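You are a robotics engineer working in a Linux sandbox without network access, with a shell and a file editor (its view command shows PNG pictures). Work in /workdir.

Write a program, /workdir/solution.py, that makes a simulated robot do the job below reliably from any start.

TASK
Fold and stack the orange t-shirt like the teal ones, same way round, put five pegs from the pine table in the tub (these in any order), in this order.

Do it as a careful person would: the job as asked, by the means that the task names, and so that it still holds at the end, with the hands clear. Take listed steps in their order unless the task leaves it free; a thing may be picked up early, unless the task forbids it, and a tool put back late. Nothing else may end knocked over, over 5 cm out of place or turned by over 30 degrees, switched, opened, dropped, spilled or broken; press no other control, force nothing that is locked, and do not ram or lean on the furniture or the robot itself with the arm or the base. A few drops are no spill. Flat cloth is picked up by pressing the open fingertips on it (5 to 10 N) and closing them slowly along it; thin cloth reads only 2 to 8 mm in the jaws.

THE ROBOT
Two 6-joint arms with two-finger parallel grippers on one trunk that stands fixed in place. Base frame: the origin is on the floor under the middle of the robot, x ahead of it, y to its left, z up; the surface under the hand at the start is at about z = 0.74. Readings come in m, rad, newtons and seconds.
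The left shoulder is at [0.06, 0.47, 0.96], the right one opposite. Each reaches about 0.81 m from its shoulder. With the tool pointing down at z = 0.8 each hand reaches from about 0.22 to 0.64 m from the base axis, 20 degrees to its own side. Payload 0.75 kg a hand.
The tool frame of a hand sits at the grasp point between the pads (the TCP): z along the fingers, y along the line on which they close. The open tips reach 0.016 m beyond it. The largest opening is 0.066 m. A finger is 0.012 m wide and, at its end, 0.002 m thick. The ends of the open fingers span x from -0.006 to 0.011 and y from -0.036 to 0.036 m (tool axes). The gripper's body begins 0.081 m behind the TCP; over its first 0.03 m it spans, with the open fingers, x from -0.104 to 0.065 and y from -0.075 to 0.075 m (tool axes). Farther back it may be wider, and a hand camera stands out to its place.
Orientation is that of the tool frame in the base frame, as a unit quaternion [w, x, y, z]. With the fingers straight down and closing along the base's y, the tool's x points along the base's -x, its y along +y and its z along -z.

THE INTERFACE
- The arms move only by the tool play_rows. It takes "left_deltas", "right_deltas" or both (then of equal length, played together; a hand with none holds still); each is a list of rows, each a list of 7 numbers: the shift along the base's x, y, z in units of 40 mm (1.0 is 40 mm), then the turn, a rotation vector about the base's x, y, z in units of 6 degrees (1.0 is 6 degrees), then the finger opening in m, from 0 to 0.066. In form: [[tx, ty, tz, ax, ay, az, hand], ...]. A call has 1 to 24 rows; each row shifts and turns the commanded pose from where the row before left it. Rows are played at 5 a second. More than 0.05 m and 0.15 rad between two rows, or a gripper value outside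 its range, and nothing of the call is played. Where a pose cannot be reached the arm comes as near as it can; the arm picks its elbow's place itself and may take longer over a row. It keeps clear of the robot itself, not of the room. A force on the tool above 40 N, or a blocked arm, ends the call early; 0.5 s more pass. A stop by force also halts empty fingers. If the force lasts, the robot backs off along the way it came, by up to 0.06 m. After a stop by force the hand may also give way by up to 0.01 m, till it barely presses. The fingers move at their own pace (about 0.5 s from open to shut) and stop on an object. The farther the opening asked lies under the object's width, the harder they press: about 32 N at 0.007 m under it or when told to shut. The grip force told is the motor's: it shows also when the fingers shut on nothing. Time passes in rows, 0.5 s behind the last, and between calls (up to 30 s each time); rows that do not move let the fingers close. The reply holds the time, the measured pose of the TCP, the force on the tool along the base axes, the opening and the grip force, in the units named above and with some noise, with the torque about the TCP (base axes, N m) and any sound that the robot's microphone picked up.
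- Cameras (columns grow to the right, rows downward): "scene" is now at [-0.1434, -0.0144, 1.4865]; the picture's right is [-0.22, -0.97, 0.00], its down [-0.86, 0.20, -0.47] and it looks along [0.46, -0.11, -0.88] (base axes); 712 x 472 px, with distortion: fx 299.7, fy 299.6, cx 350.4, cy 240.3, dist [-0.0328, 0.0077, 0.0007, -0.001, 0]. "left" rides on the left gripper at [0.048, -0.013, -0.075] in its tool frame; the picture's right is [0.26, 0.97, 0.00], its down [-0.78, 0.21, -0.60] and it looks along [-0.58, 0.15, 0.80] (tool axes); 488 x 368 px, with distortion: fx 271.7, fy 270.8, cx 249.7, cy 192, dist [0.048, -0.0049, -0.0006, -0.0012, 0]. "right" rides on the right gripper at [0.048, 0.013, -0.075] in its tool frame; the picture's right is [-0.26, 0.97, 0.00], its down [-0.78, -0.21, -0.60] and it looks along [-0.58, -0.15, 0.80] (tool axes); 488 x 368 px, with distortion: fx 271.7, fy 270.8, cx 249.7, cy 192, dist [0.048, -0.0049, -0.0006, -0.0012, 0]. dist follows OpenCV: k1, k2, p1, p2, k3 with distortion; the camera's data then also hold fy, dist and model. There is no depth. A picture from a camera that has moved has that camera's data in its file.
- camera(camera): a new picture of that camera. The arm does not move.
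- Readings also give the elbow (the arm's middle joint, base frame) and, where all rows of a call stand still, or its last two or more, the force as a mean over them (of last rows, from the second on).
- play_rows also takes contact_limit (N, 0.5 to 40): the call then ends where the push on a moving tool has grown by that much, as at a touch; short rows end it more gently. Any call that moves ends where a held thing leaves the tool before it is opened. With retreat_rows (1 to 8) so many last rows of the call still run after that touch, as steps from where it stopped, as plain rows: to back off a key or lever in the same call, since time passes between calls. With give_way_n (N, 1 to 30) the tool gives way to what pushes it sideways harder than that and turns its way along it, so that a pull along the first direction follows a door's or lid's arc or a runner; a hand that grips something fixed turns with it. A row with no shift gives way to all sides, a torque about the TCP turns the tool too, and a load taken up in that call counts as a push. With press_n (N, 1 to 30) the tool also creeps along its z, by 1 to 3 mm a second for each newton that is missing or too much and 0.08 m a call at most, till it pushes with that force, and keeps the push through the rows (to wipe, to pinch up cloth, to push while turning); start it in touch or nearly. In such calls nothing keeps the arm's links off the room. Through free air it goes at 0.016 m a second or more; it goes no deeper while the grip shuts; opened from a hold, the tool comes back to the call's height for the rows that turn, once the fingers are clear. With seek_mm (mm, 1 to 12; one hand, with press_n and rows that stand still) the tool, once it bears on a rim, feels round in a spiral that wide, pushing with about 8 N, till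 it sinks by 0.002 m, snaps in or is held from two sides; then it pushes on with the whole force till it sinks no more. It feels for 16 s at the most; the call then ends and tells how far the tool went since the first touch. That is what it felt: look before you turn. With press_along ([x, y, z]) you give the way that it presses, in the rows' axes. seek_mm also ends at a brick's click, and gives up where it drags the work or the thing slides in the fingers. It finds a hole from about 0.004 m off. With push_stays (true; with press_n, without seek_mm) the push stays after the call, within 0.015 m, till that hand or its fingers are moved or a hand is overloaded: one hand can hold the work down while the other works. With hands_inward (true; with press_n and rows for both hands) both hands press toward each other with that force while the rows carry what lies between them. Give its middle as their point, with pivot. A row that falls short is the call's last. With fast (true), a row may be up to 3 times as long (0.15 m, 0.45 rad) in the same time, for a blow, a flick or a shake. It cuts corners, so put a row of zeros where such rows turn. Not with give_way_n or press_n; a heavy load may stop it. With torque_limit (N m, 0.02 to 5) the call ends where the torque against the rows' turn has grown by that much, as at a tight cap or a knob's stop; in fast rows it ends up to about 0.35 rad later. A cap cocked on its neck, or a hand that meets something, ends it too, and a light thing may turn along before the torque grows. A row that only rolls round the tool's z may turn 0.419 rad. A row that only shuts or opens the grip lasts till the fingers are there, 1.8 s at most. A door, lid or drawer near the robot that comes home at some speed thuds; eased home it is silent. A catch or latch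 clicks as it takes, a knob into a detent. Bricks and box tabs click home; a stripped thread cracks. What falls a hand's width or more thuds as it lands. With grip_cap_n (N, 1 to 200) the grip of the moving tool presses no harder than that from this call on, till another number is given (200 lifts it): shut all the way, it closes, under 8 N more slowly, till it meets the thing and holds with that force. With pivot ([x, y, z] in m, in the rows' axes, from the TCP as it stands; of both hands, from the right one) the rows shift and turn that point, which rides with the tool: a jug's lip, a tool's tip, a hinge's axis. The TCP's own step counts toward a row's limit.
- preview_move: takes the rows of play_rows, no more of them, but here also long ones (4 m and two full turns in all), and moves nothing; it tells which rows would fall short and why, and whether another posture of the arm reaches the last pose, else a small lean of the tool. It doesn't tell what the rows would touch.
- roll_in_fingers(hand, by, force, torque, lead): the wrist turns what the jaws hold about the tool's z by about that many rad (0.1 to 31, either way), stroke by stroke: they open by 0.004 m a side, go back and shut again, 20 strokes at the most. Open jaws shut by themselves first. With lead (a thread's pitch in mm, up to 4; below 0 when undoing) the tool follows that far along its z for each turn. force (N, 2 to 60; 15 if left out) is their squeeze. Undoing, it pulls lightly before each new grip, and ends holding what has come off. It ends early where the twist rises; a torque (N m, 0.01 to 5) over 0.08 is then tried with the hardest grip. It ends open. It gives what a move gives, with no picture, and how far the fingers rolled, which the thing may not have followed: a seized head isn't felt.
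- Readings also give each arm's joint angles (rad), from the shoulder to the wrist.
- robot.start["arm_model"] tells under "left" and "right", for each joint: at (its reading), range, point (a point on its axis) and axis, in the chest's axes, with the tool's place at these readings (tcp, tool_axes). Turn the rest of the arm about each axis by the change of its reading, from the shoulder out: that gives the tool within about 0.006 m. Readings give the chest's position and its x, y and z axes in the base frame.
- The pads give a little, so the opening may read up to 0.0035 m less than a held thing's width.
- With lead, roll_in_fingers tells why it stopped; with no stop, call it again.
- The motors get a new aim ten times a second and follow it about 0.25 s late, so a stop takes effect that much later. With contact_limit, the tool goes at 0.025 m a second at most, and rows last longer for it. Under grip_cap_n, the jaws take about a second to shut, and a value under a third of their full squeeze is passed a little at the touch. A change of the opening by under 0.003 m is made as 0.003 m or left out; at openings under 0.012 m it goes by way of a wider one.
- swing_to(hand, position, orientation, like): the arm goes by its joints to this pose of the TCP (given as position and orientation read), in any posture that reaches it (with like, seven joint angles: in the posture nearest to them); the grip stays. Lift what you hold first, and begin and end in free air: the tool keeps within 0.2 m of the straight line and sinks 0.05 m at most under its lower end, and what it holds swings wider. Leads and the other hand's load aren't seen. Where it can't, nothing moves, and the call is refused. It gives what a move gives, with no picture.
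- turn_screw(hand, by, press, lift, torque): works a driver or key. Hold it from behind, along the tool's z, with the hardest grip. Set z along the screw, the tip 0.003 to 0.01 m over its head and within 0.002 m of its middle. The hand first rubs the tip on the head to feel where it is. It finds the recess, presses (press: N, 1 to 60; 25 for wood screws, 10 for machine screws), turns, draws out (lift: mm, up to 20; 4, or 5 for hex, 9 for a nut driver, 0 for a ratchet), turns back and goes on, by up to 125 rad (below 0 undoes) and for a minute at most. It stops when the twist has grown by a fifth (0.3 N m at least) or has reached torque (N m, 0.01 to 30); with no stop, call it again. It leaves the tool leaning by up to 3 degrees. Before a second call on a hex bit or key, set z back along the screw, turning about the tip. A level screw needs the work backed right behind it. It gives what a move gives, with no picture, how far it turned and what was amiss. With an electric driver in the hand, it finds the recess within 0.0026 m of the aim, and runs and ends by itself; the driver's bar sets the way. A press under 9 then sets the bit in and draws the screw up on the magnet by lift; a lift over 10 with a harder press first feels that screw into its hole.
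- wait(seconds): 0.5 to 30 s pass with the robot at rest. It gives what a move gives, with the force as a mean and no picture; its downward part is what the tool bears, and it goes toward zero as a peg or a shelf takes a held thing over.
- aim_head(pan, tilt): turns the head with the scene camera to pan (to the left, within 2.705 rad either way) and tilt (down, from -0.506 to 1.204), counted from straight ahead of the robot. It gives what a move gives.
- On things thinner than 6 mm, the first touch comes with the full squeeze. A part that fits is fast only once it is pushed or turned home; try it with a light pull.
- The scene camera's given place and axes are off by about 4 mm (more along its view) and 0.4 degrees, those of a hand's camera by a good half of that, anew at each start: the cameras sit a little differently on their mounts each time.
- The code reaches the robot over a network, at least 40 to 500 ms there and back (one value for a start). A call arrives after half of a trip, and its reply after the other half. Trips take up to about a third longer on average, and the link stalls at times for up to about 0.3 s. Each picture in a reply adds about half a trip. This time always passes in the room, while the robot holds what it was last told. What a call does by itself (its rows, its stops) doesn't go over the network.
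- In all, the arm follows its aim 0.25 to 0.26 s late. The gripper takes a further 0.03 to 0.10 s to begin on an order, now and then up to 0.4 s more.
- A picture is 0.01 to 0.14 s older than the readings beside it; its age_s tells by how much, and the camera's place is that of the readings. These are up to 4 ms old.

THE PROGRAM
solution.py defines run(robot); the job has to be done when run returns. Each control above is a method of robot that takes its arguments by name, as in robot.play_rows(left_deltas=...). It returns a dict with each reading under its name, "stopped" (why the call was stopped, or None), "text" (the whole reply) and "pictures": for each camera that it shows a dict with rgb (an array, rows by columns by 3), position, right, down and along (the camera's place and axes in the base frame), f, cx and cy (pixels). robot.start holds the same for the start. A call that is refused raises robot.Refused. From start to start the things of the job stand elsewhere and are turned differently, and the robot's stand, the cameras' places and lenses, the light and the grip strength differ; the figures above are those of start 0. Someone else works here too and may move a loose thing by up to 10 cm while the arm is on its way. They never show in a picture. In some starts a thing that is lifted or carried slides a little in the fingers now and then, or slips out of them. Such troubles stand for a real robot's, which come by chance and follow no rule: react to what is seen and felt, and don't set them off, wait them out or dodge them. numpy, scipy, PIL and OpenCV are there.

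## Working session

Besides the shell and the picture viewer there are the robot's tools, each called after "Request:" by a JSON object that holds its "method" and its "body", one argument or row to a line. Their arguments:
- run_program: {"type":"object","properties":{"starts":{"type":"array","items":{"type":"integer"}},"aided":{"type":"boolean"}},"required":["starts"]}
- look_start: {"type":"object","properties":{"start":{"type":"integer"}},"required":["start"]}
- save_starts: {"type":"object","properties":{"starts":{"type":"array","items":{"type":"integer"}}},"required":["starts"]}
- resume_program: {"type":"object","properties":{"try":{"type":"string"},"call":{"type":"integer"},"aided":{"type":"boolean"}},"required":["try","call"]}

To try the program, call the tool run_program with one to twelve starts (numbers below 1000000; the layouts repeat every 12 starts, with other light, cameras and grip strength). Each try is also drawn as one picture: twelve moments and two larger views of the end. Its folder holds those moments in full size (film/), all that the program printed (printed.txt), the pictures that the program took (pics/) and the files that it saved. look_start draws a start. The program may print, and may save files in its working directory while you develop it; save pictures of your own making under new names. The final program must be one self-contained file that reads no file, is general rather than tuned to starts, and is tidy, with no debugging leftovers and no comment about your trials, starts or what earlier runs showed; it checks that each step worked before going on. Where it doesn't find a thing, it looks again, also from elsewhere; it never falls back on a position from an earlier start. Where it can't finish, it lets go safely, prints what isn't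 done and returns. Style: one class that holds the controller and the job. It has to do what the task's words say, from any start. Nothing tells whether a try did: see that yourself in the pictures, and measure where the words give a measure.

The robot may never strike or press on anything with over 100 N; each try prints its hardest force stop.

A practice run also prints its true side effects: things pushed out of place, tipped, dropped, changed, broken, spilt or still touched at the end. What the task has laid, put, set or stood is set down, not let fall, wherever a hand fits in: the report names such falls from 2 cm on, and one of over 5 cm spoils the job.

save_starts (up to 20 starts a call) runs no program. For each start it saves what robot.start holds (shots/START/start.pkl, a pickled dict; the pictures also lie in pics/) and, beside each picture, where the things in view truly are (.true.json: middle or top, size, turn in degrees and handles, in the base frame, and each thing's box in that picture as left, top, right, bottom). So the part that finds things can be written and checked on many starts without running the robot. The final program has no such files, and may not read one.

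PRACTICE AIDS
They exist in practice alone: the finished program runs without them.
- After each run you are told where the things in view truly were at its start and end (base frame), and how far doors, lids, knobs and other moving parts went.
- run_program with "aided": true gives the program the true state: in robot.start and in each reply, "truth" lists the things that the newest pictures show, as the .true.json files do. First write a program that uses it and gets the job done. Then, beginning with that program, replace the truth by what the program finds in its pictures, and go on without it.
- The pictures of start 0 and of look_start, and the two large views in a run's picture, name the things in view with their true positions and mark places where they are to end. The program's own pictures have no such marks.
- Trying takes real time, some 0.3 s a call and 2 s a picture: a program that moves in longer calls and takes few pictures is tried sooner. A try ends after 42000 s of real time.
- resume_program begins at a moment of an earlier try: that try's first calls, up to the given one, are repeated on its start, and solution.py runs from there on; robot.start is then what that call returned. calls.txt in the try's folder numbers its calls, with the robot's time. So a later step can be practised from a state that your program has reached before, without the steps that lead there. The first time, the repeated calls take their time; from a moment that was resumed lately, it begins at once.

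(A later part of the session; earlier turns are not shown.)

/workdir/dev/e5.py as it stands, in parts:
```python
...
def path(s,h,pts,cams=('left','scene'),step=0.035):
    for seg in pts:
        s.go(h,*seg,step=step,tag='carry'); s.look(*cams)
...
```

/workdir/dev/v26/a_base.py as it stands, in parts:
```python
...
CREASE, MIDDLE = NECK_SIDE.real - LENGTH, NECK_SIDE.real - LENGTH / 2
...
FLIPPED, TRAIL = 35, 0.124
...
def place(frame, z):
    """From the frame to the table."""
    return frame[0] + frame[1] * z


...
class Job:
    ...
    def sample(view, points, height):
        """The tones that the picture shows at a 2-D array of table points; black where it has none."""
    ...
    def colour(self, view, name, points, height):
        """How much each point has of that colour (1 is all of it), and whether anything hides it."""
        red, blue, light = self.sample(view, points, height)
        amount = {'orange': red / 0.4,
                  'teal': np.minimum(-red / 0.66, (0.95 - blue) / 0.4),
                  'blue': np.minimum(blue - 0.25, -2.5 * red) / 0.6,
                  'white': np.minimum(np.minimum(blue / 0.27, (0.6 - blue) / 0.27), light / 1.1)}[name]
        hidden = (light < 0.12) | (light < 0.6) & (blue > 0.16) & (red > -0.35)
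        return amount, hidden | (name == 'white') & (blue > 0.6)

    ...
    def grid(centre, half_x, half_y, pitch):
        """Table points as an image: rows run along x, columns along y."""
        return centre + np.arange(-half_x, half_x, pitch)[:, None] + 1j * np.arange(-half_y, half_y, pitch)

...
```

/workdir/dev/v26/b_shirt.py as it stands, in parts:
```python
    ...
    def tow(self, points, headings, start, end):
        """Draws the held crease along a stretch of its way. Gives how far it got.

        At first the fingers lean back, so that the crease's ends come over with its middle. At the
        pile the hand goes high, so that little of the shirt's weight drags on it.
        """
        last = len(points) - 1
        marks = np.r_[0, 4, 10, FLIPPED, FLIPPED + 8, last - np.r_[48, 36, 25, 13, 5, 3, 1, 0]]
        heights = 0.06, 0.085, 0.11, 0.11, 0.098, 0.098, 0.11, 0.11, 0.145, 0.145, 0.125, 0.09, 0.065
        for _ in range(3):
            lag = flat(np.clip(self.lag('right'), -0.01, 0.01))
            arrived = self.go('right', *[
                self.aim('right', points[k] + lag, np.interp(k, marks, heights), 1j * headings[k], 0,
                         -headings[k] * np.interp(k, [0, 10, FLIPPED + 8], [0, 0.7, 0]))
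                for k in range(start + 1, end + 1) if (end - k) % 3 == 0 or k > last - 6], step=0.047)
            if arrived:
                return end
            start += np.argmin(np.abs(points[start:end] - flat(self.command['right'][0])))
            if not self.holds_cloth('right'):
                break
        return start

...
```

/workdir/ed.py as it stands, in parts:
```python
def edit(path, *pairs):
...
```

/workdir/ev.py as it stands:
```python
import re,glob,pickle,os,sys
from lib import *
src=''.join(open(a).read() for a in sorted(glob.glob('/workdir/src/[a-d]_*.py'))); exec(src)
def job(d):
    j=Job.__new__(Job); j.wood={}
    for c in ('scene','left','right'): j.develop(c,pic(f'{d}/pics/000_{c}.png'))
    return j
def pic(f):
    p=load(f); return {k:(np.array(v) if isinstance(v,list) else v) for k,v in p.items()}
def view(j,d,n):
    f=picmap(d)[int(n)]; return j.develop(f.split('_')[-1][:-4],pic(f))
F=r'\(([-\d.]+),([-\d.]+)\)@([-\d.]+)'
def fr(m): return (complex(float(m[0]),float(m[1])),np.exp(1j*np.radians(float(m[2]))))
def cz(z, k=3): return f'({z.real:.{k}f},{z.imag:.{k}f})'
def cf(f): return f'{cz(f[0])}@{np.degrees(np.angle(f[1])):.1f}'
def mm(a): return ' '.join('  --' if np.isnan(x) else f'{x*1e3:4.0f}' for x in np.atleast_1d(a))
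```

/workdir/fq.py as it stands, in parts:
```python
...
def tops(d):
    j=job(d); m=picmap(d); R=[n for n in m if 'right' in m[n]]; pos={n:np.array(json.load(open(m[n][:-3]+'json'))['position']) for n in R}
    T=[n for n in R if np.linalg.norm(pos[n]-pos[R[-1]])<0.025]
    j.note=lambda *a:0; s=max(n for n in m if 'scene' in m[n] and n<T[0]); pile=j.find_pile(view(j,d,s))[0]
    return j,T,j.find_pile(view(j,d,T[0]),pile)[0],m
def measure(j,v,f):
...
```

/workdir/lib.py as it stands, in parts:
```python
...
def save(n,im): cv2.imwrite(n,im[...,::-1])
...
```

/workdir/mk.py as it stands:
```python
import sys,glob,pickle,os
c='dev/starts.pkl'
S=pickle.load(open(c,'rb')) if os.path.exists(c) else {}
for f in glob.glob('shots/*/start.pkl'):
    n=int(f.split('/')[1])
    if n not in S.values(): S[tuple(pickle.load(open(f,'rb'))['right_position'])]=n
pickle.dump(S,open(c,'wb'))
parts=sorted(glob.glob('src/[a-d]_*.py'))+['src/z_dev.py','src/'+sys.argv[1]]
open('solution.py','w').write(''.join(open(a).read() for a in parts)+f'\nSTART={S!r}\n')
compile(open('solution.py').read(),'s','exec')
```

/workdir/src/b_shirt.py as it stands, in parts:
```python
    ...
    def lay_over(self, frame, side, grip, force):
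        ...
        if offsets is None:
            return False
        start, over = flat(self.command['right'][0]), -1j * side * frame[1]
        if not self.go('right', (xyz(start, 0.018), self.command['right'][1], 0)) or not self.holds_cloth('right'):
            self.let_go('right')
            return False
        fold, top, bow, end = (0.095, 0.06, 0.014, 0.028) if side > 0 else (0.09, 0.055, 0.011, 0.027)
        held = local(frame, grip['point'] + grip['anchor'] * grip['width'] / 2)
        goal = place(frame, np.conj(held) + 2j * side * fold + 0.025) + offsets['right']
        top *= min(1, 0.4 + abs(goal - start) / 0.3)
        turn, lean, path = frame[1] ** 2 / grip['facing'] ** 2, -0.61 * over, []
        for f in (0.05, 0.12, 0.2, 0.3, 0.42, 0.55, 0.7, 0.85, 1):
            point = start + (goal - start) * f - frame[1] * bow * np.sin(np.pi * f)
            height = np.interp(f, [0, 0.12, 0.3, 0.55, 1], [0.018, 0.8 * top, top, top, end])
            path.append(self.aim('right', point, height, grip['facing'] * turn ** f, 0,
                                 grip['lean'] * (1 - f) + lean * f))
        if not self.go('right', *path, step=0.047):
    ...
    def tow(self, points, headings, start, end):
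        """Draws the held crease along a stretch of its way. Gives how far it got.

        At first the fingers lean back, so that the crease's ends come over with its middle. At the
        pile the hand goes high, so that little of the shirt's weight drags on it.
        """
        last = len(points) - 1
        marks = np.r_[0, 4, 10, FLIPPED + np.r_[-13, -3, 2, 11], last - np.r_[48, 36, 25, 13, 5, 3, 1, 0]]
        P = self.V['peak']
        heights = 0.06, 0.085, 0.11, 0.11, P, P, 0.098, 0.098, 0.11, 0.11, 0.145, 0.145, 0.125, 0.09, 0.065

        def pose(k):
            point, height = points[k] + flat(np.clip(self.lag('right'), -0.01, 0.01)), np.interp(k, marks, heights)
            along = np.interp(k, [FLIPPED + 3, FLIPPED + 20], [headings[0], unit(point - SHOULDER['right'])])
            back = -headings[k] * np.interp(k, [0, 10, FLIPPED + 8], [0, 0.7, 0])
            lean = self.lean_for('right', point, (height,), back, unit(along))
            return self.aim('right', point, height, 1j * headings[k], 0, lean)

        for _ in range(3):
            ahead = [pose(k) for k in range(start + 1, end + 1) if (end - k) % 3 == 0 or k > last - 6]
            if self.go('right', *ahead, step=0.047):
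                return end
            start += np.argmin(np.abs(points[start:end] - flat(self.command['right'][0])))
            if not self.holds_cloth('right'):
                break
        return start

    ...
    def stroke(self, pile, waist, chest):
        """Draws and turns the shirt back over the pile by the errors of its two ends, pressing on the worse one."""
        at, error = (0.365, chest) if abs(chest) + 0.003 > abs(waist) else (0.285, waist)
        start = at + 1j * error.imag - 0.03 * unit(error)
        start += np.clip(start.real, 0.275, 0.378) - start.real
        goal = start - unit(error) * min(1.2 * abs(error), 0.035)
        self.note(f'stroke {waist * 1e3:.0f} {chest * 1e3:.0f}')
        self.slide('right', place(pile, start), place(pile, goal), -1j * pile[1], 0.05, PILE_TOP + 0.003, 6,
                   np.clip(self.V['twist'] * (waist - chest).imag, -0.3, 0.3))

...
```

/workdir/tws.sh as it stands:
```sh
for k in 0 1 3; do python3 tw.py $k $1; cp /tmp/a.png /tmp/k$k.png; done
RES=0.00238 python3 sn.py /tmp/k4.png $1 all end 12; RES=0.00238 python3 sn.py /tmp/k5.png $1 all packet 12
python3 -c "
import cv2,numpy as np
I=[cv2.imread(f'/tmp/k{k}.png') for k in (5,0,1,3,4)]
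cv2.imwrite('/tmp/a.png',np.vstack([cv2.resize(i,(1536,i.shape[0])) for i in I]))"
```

```bash
cd /workdir; cat > rep.sh <<'E'
sh tws.sh $1; python3 q.py $1; python3 hc.py $1; python3 sk.py $1; grep -H 'NOTE.*ends' runs/$1*/log.txt | sed 's/runs.[0-9]*_start//;s/.log.txt: *NOTE//' | awk '{a[$1]=a[$1]" ["$4" "$5"]"} END{for(k in a)print k,a[k]}' | sort
E
sh rep.sh 053
```

```text
053 144  225  184   90   -4 |   -4    4    3   -8 |    3    7    6    6 |   -2   10   35    1 peak: 0.11, narrow: right: 0.011, left: 0.006
053 145  231  194   89    2 |   -4    8    1    3 |    3    6    6    3 |    4   16   34    0 peak: 0.135, narrow: right: 0.011, left: 0.006
053 151  232  193   89   -8 |    8    6   10    4 |    4   10    2    9 |   -4    4   33    1 peak: 0.11, narrow: right: 0.011, left: 0.006
053 152  234  188   88   -3 |    1    7    1   -2 |    3    8    6   11 |   -7   12   35    1 peak: 0.135, narrow: right: 0.011, left: 0.006
053 156  231  183   88   -2 |    5   -2    9  -12 |    5    9    8    3 |   -3    2   31    3 peak: 0.135, narrow: right: 0.018, left: 0.013
053 157  233  198   90    0 |   -1    5    9   -0 |    5   13    1    1 |   -1    0   43    4 peak: 0.11, narrow: right: 0.018, left: 0.013
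053 163  227  193   88   -6 |   -5   10   16  -11 |    4    8    2    4 |   -1   12   35   -7 peak: 0.135, narrow: right: 0.018, left: 0.013
053 164  225  193   88   -2 |    2   -3    9   -4 |    2    9    5    6 |   -3   -1   30    1 peak: 0.11, narrow: right: 0.018, left: 0.013
053 168  229  190   88   -1 |    1    0    3   -2 |    3    9    8    5 |    5    8   33    5 peak: 0.11, narrow: right: 0.018, left: 0.013
053 169  228  201   89   -0 |   -3    3    4    7 |    4    9    1    5 |   11    3   34    5 peak: 0.135, narrow: right: 0.011, left: 0.006
053 175  228  191   90   -0 |    2   -2    2    0 |    3    7    9    3 |    8    6   33    1 peak: 0.11, narrow: right: 0.011, left: 0.006
053 176  226  191   89   -1 |   -2   -1   -0    3 |    3    9    6    6 |    5    3   31    3 peak: 0.135, narrow: right: 0.018, left: 0.013
        229  192   89   -1 |   -0    3    4   -1 |    3    9    6    5 |   -1    5   33    1
          3    5    1    3 |    4    4    5    6 |    1    2    3    3 |    5    5    3    3
          L    W fill  rot | over: near far r l  | stick near far r l  | neck v,u top low
053 144  82,  43  86, -56 |  81,  61  31, -48 | 103,  50  45, -54 | 103,  53  46, -53 | 103,  52  47, -55 |  36,  52  32, -60  15,   0
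053 145  83,  25  50, -60 | -15,  26  25, -64 |  50,  20  65, -73 |  49,  22  68, -72 |  50,  23  71, -71 |  20,  36  63, -71  20,  21
053 151  81,  52  89, -56 | -25,  53  42, -51 |  71,  27 -21, -47 |  89,  18  26, -58 |  88,  16  27, -56 |  11,  30  35, -68   9, -14
053 152  96,  61  83, -43 | -62,  15  60, -22 |  89,  46  65, -68 |  87,  47  68, -68 |  87,  46  70, -69 |  50,  82  47, -65  21, -14
053 156  89,  47  80, -60 | -16,  50  50, -54 | 117,  -1  40, -75 | 115,  -0  43, -74 | 116,  -2  45, -74 |  20,  28  25, -60  11,   4
053 157  73,  42  45, -59 |   6,  53  47, -52 |  55,  45  63, -54 |  98,  36 113, -57 | 100,  34 118, -54 |  -1,  34  20, -95   9,   1
053 163  83,  47  92, -57 | -50,  -4  61,  35 |  53,  13 -29, -45 |  55,  12 -25, -45 |  54,  10 -29, -37 |  23,  32  32, -75  25, -33
053 164 102,  46  76, -59 | -14,  35  38, -65 |  57,   4 -21, -48 |  58,   2 -15, -49 |  57,   1 -13, -49 |  19,  14  32, -72   1,   0
053 168  97,  47  60, -61 |  40,  40 -18, -57 | 114,  12  54, -73 | 115,   9  54, -74 | 117,   8  56, -74 |  36,  12  38, -77  10,  -7
053 169  74,  44  50, -62 | -13,  33  54, -45 |  55,  29  -1, -56 | 102,  24  55, -64 | 102,  26  56, -64 |   4,  43  31, -82  16,   9
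053 175  94,  48  90, -65 | -14,  39  34, -53 |  66,  31   4, -40 |  68,  27   8, -38 |  68,  25   8, -35 |  17,  40  28, -76   9,  11
053 176  99,  56  73, -19 | -27,  41  21, -27 |  88,  15  12, -27 |  91,  12  21, -30 |  91,   9  23, -30 |  21,  11  19, -40  -1,  13
median   86,  47  78, -59 | -15,  40  40, -52 |  68,  24  26, -54 |  90,  20  44, -58 |  89,  20  46, -55 |  20,  33  32, -71 |  11,   0
053 145 at  351,  23 cmd  -12,  -5 hand   -5,  -4 | neck   20,  21 by   -2,  -2 | mid   -1,   0 | hem   -1,  -2    0,   0 [0,-3,18]
053 151 at  363,  -2 cmd    6,  15 hand    4,   8 | neck    9, -14 by    5,   8 | mid    4,   2 | hem    1,  10    1,  -1 [1,2,16]
053 157 at  366,  10 cmd   -5, -11 hand    0, -11 | neck    9,   1 by   -2,  -7 | mid    1,  -2 | hem    0,   0    0,  -1 [-3,-1,25]
053 157 at  290,  50 cmd   -4,  16 hand    2,  12 | neck    7,  -6 by    0,   0 | mid    0,   2 | hem    0,   0    0,   0 [-3,0,23]
053 157 at  286,  52 cmd   -3,  12 hand    2,   7 | neck    7,  -6 by    0,   1 | mid    0,   2 | hem    1,  -1    0,   0 [0,0,21]
053 163 at  346, -20 cmd   -7,  36 hand   -3,  30 | neck   25, -33 by    2,  21 | mid    0,   7 | hem    2,   3    0,  -1 [-1,2,24]
053 163 at  335,  -7 cmd   -9,  16 hand   -5,  12 | neck   27, -12 by   -2,  11 | mid    0,   3 | hem    1,   1    1,   0 [-3,2,24]
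144  [1+1j 1-3j] [2-0j 2-3j]
145  [8+2j 8+5j] [7-0j 7+4j] [6+0j 6+4j]
151  [-6+4j -6-12j] [-3+4j -3-6j] [-2+4j -2-6j]
152  [1+3j 1-1j] [1+3j 1-2j]
156  [-4-3j -4-7j] [-5-5j -5-6j]
157  [2-12j 2+10j] [1-12j 1+3j] [2-9j 2+3j] [3-5j 3+3j] [1-7j 1+3j]
163  [5-8j 5-28j] [7-3j 7-13j] [4-2j 4-7j] [8-4j 8-9j] [4-6j 4+1j]
164  [-4-3j -4-6j] [-3-3j -3-4j]
168  [-2+0j -2-1j] [-2+0j -2+1j]
169  [2-0j 2+6j] [2-1j 2+7j]
175  [-3+4j -3+1j] [-3+2j -3+1j]
176  [0+2j 0+3j] [-1+2j -1+4j]
```

View /tmp/a.png

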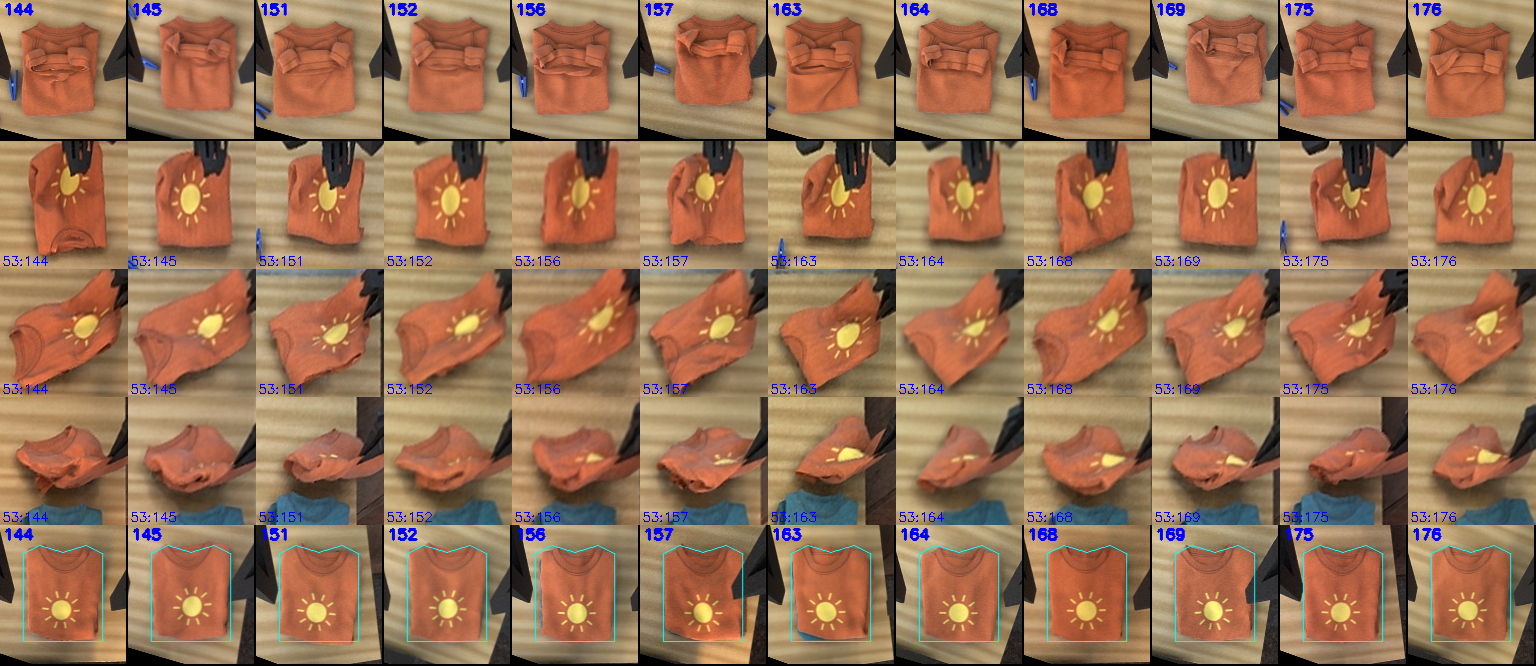

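```bash
cd /workdir && python3 - <<'E'
from ev import *
c=lambda p:complex(p[0],p[1]); s=lambda z:f'{z.real*1e3:4.0f},{z.imag*1e3:4.0f}'
for d in sorted(glob.glob('runs/05[13]_*')+glob.glob('runs/042_*')):
    T=[]; on=0
    for l in open(d+'/log.txt'):
        on|='SNAP pat' in l
        m=re.match(r'(\w+) +#\d+ t=\S+ r tip=(\S+) lag=(\S+).*F=(\S+)',l)
        if m and on: T.append((m[1],np.array(eval(m[2])),np.array(eval(m[3]))/1e3,m[4]))
    for i in range(1,len(T)):
        if T[i][0]=='slide' and T[i-1][0]=='press':
            k=i-1
            while T[k][0]=='press': k-=1
            st=c(T[k][1]+T[k][2]); a,b=T[i-1],T[i]
            print(d[-3:],'want',s(c(b[1]+b[2])-st),'landed off',s(c(a[1])-st),'lag',s(c(a[2])),'->',s(c(b[2])),'moved',s(c(b[1]-a[1])),'z',a[1][2],b[1][2],a[3],b[3])
d='runs/053_start157'; L=open(d+'/log.txt').read(); n,*f=re.findall(r'SNAP pat (\d+) '+F,L)[0]; j=job(d); v=view(j,d,n); f=fr(f)
G=j.grid(MIDDLE+0j,0.184,0.16,0.001)[::-1,::-1]; a,_=j.colour(v,'orange',place(f,G),0.056)
save('/tmp/a.png',np.hstack([v['rgb'],np.dstack([np.clip(a*200,0,255)]*2+[(a>0.5)*255]).astype(np.uint8)[:368]]))
E
```

```text
104 want   -7,  15 landed off   -4,  -1 lag    7,  -1 ->    1,   2 moved   -4,  14 z 0.048 0.05 [-3,0,22] [12,-10,1]
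t98 want    5, -18 landed off   -4,   1 lag    6,  -1 ->    1,  -2 moved    8, -17 z 0.048 0.049 [11,0,20] [-10,6,9]
t99 want   -2, -16 landed off   -4,   2 lag    6,  -1 ->    3, -10 moved   -1,  -8 z 0.051 0.05 [2,-2,17] [15,6,13]
108 want   -2,  18 landed off   -4,   1 lag    7,  -4 ->    3,   1 moved   -1,  16 z 0.048 0.049 [0,3,18] [11,-8,-1]
108 want   -1,  11 landed off   -4,   3 lag    7,  -5 ->    4,   1 moved   -1,   7 z 0.048 0.049 [-3,2,21] [12,-8,2]
115 want   11,  10 landed off   -2,   3 lag    4,  -5 ->    3,   0 moved   10,   7 z 0.049 0.05 [0,2,18] [-15,3,8]
121 want   -1, -21 landed off   -3,   0 lag    6,  -2 ->   -2,  -6 moved    4, -15 z 0.051 0.052 [0,-2,22] [-10,14,11]
127 want    0,  36 landed off   -4,   3 lag    6,  -3 ->    3,   3 moved    1,  30 z 0.049 0.05 [1,-1,19] [12,-9,3]
128 want  -20,  25 landed off   -3,   1 lag    5,  -2 ->   -3,   0 moved  -14,  24 z 0.05 0.051 [-1,0,21] [12,-9,4]
128 want  -11,   2 landed off   -4,   0 lag    6,  -2 ->   -1,   0 moved   -6,   2 z 0.048 0.05 [0,1,22] [15,-5,0]
133 want  -27, -23 landed off   -2,   0 lag    4,  -2 ->   -2,  -1 moved  -23, -22 z 0.054 0.052 [-4,1,31] [12,-6,4]
145 want   -8,  -7 landed off   -4,   2 lag    7,  -2 ->    0,  -4 moved   -4,  -5 z 0.048 0.05 [0,-3,18] [14,-4,3]
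151 want    9,  13 landed off   -3,   2 lag    5,  -4 ->    7,   3 moved    5,   8 z 0.049 0.049 [1,2,16] [-14,-1,15]
157 want   -1, -12 landed off   -4,   2 lag    6,  -2 ->    1,  -3 moved    2, -11 z 0.05 0.05 [-3,-1,25] [-14,14,14]
157 want   -3,  14 landed off   -4,   4 lag    7,  -5 ->    1,  -2 moved    0,  12 z 0.047 0.049 [-3,0,23] [10,-12,1]
157 want   -4,  10 landed off   -5,   4 lag    6,  -5 ->    0,  -1 moved    1,   7 z 0.046 0.048 [0,0,21] [8,-12,1]
163 want   -1,  34 landed off   -1,   2 lag    4,  -4 ->    1,   2 moved   -1,  30 z 0.05 0.05 [-1,2,24] [12,-9,3]
163 want   -6,  16 landed off   -4,   3 lag    6,  -4 ->    2,   1 moved   -4,  12 z 0.05 0.051 [-3,2,24] [13,-9,3]
```

View /tmp/a.png

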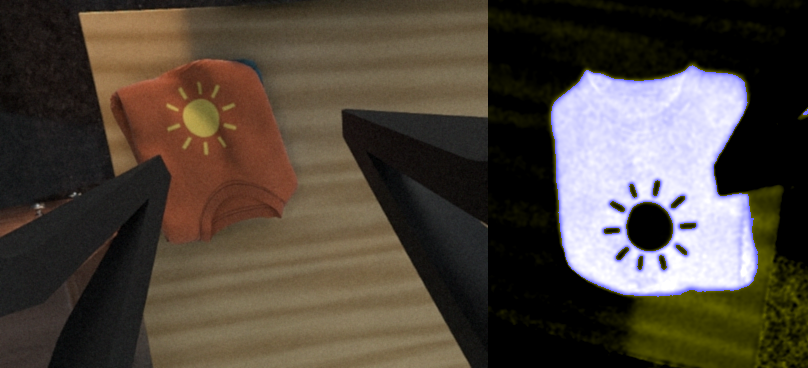

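```bash
cd /workdir && python3 - <<'E'
from fq import *
R=[]
for d in sorted(glob.glob('runs/05[13]_*')+glob.glob('runs/04[289]_*')+glob.glob('runs/03[01]_*')):
    try:
        if os.path.exists(d+'/log.txt'):
            L=open(d+'/log.txt').read(); n,*f=re.findall(r'SNAP pat (\d+) '+F,L)[-1]; j=job(d); v=view(j,d,n); f=fr(f)
        else: j,T,f,m=tops(d); v=view(j,d,T[-1])
    except Exception as e: continue
    G=j.grid(0j,0.2,0.18,0.002); r,b,l=j.sample(v,place(f,G+MIDDLE),0.056); r,b=cv2.blur(r,(3,3)),cv2.blur(b,(3,3))
    sh=(abs(G.real)<0.09)&(abs(G.imag)<0.07)&(r>0.25); out=((abs(G.real)>0.14)|(abs(G.imag)>0.125))&(l>0.5)
    k=out&(r>=np.percentile(r[out],99))
    R.append((np.median(r[k]),np.median(b[k]),np.median(l[k]),np.median(r[sh]),np.median(b[sh]),np.median(l[sh]),np.percentile(b[sh],1),d[5:]))
for x in sorted(R)[-10:]: print(np.round(x[:7],2),x[7])
A=np.array([x[:7] for x in R]); print(len(A)); print(np.round(np.percentile(A,[0,50,100],axis=0),2))
E
```

```text
[ 0.06 -0.09  0.72  0.44 -0.1   0.78 -0.22] 042_start101
[ 0.06 -0.09  0.8   0.44 -0.1   0.75 -0.23] 053_start168
[ 0.06 -0.09  0.83  0.43 -0.09  0.76 -0.21] 048_start500004
[ 0.06 -0.09  0.82  0.43 -0.08  0.75 -0.2 ] 051_start120
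[ 0.06  0.14  0.51  0.42 -0.09  0.76 -0.2 ] 053_start151
[ 0.1  -0.12  0.94  0.44 -0.09  0.75 -0.21] 049_start600011
[ 0.11 -0.15  0.89  0.42 -0.08  0.75 -0.21] 053_start144
[ 0.15 -0.17  1.07  0.46 -0.11  0.75 -0.28] 053_start157
[ 0.17  0.05  0.52  0.44 -0.09  0.77 -0.21] 049_start600002
[ 0.22  0.04  0.68  0.42 -0.1   0.76 -0.21] 049_start600007
60
[[ 0.03 -0.17  0.51  0.42 -0.11  0.69 -0.28]
 [ 0.05 -0.07  0.8   0.43 -0.09  0.76 -0.21]
 [ 0.22  0.14  1.07  0.46 -0.07  0.85 -0.17]]
```

```bash
cd /workdir && python3 - <<'E'
from ed import edit
edit('src/a_base.py',"{'orange': red / 0.4,","{'orange': (red + 0.6 * np.minimum(blue + 0.12, 0)) / 0.4,")
edit('src/b_shirt.py',
('''        marks = np.r_[0, 4, 10, FLIPPED + np''','''
        def pose(k)'''),
'''        marks = np.r_[0, 4, 10, FLIPPED, FLIPPED + 8, last - np.r_[48, 36, 25, 13, 5, 3, 1, 0]]
        heights = 0.06, 0.085, 0.11, 0.11, 0.098, 0.098, 0.11, 0.11, 0.145, 0.145, 0.125, 0.09, 0.065
''',
'min(1.2 * abs(error), 0.035)','min(abs(error) + 0.005, 0.035)',
'2j * side * fold + 0.025)',"2j * side * (fold + self.V['df']) + self.V['du'])")
from fq import *
R=[]
for d in sorted(glob.glob('runs/049_*')):
    j,T,f,m=tops(d); v=view(j,d,T[0]); mk=j.mask; j.mask=lambda v,n,p,h: mk(v,'teal',p,0.034); R.append(measure(j,v,f))
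print(mm(np.median(R,axis=0)))
E
cat > src/v29.py <<'E'
BASE = dict(twist=12, only='shirt', narrow=dict(right=0.007, left=0.013), du=0.025, df=0)
def variant(n):
    return dict(du=0.018, df=0.001) if n % 12 in (0, 2, 5, 7, 9, 11) else {}
E
```

```text
 217  180   94    0   -6   -5   -7   -3    1    7    1    2    0   --
```

Request:
{"method": "save_starts", "body": {
  "starts": [180,181,182,183,184,185,186,187,188,189,190,191]
}}

```text
shots/180: start.pkl, pics/000_scene.true.json, pics/000_right.true.json, pics/000_left.true.json
shots/181: start.pkl, pics/000_scene.true.json, pics/000_right.true.json, pics/000_left.true.json
shots/182: start.pkl, pics/000_scene.true.json, pics/000_right.true.json, pics/000_left.true.json
shots/183: start.pkl, pics/000_scene.true.json, pics/000_right.true.json, pics/000_left.true.json
shots/184: start.pkl, pics/000_scene.true.json, pics/000_right.true.json, pics/000_left.true.json
shots/185: start.pkl, pics/000_scene.true.json, pics/000_right.true.json, pics/000_left.true.json
shots/186: start.pkl, pics/000_scene.true.json, pics/000_right.true.json, pics/000_left.true.json
shots/187: start.pkl, pics/000_scene.true.json, pics/000_right.true.json, pics/000_left.true.json
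shots/188: start.pkl, pics/000_scene.true.json, pics/000_right.true.json, pics/000_left.true.json
shots/189: start.pkl, pics/000_scene.true.json, pics/000_right.true.json, pics/000_left.true.json
shots/190: start.pkl, pics/000_scene.true.json, pics/000_right.true.json, pics/000_left.true.json
shots/191: start.pkl, pics/000_scene.true.json, pics/000_right.true.json, pics/000_left.true.json
```

```bash
cd /workdir && python3 mk.py v29.py && python3 dry.py 180,182,183,184,189 2>&1 | tail -20;  grep '^tow' /tmp/log.txt
```

```text
   reach right [0.5   0.153 0.745] 0.625 pinch lay_over
   reach right [0.502 0.15  0.745] 0.624 pinch lay_over
   reach right [0.504 0.148 0.745] 0.623 pinch lay_over
   reach right [0.506 0.146 0.745] 0.622 pinch lay_over
   reach right [0.507 0.144 0.745] 0.621 pinch lay_over
   reach right [0.508 0.143 0.745] 0.621 pinch lay_over
   reach right [0.508 0.143 0.745] 0.621 pinch lay_over
   reach right [0.508 0.143 0.745] 0.621 pinch lay_over
   reach right [0.508 0.143 0.745] 0.621 pinch lay_over
   reach right [0.508 0.143 0.745] 0.621 pinch lay_over
   reach right [0.508 0.143 0.745] 0.621 pinch lay_over
   reach right [0.508 0.143 0.745] 0.621 pinch lay_over
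   reach right [0.508 0.143 0.745] 0.621 pinch lay_over
   reach right [0.508 0.143 0.746] 0.621 pinch lay_over
   reach right [0.508 0.143 0.746] 0.621 pinch lay_over
   reach right [0.511 0.145 0.788] 0.619 go lay_over
   reach right [0.513 0.14  0.799] 0.607 go lay_over
   reach right [0.511 0.131 0.788] 0.601 go lay_over
the shirt does not lie square on the pile
189 rows 1322 342673802537352127
tow       #132 t=0/2 r tip=[0.634,-0.032,0.106] lag=[-5,1,4] L=49 F=[0,0,14] o=12.0 g=0 
tow       #134 t=0/3 r tip=[0.651,-0.346,0.103] lag=[-1,4,-5] L=11 F=[0,0,14] o=12.0 g=0 
tow       #136 t=0/3 r tip=[0.637,-0.468,0.125] lag=[-4,4,-15] L=4 F=[0,0,14] o=12.0 g=0 
tow       #138 t=0/3 r tip=[0.54,-0.473,0.116] lag=[2,-3,-3] L=1 F=[0,0,14] o=12.0 g=0 
tow       #140 t=0/3 r tip=[0.314,-0.469,0.058] lag=[8,2,7] L=1 F=[0,0,14] o=12.0 g=0 
```

```bash
cd /workdir && ls && cat v29.py && cat rep.sh && wc -l src/*.py && head -c 600 solution.py
```

```text
al.py
carry.py
colstat.py
dev
dry.py
ed.py
ends.py
ev.py
flip.py
fq.py
gap.py
grips.py
hc.py
hem.py
laid.py
land.py
lay.py
lg.py
lib.py
mk.py
mkfinal.py
mont.py
neck.py
pats.py
pics
post.sh
pv.py
q.py
rep.py
rep.sh
rs.sh
runs
seq.py
shots
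side.py
sk.py
sn.py
snaps.py
solution.py
sq.py
src
st.py
start0
t1.py
t10.py
t2.py
t3.py
t4.py
t5.py
t6.py
t7.py
t8.py
t9.py
tub.py
tw.py
tws.shcat: v29.py: No such file or directory
```

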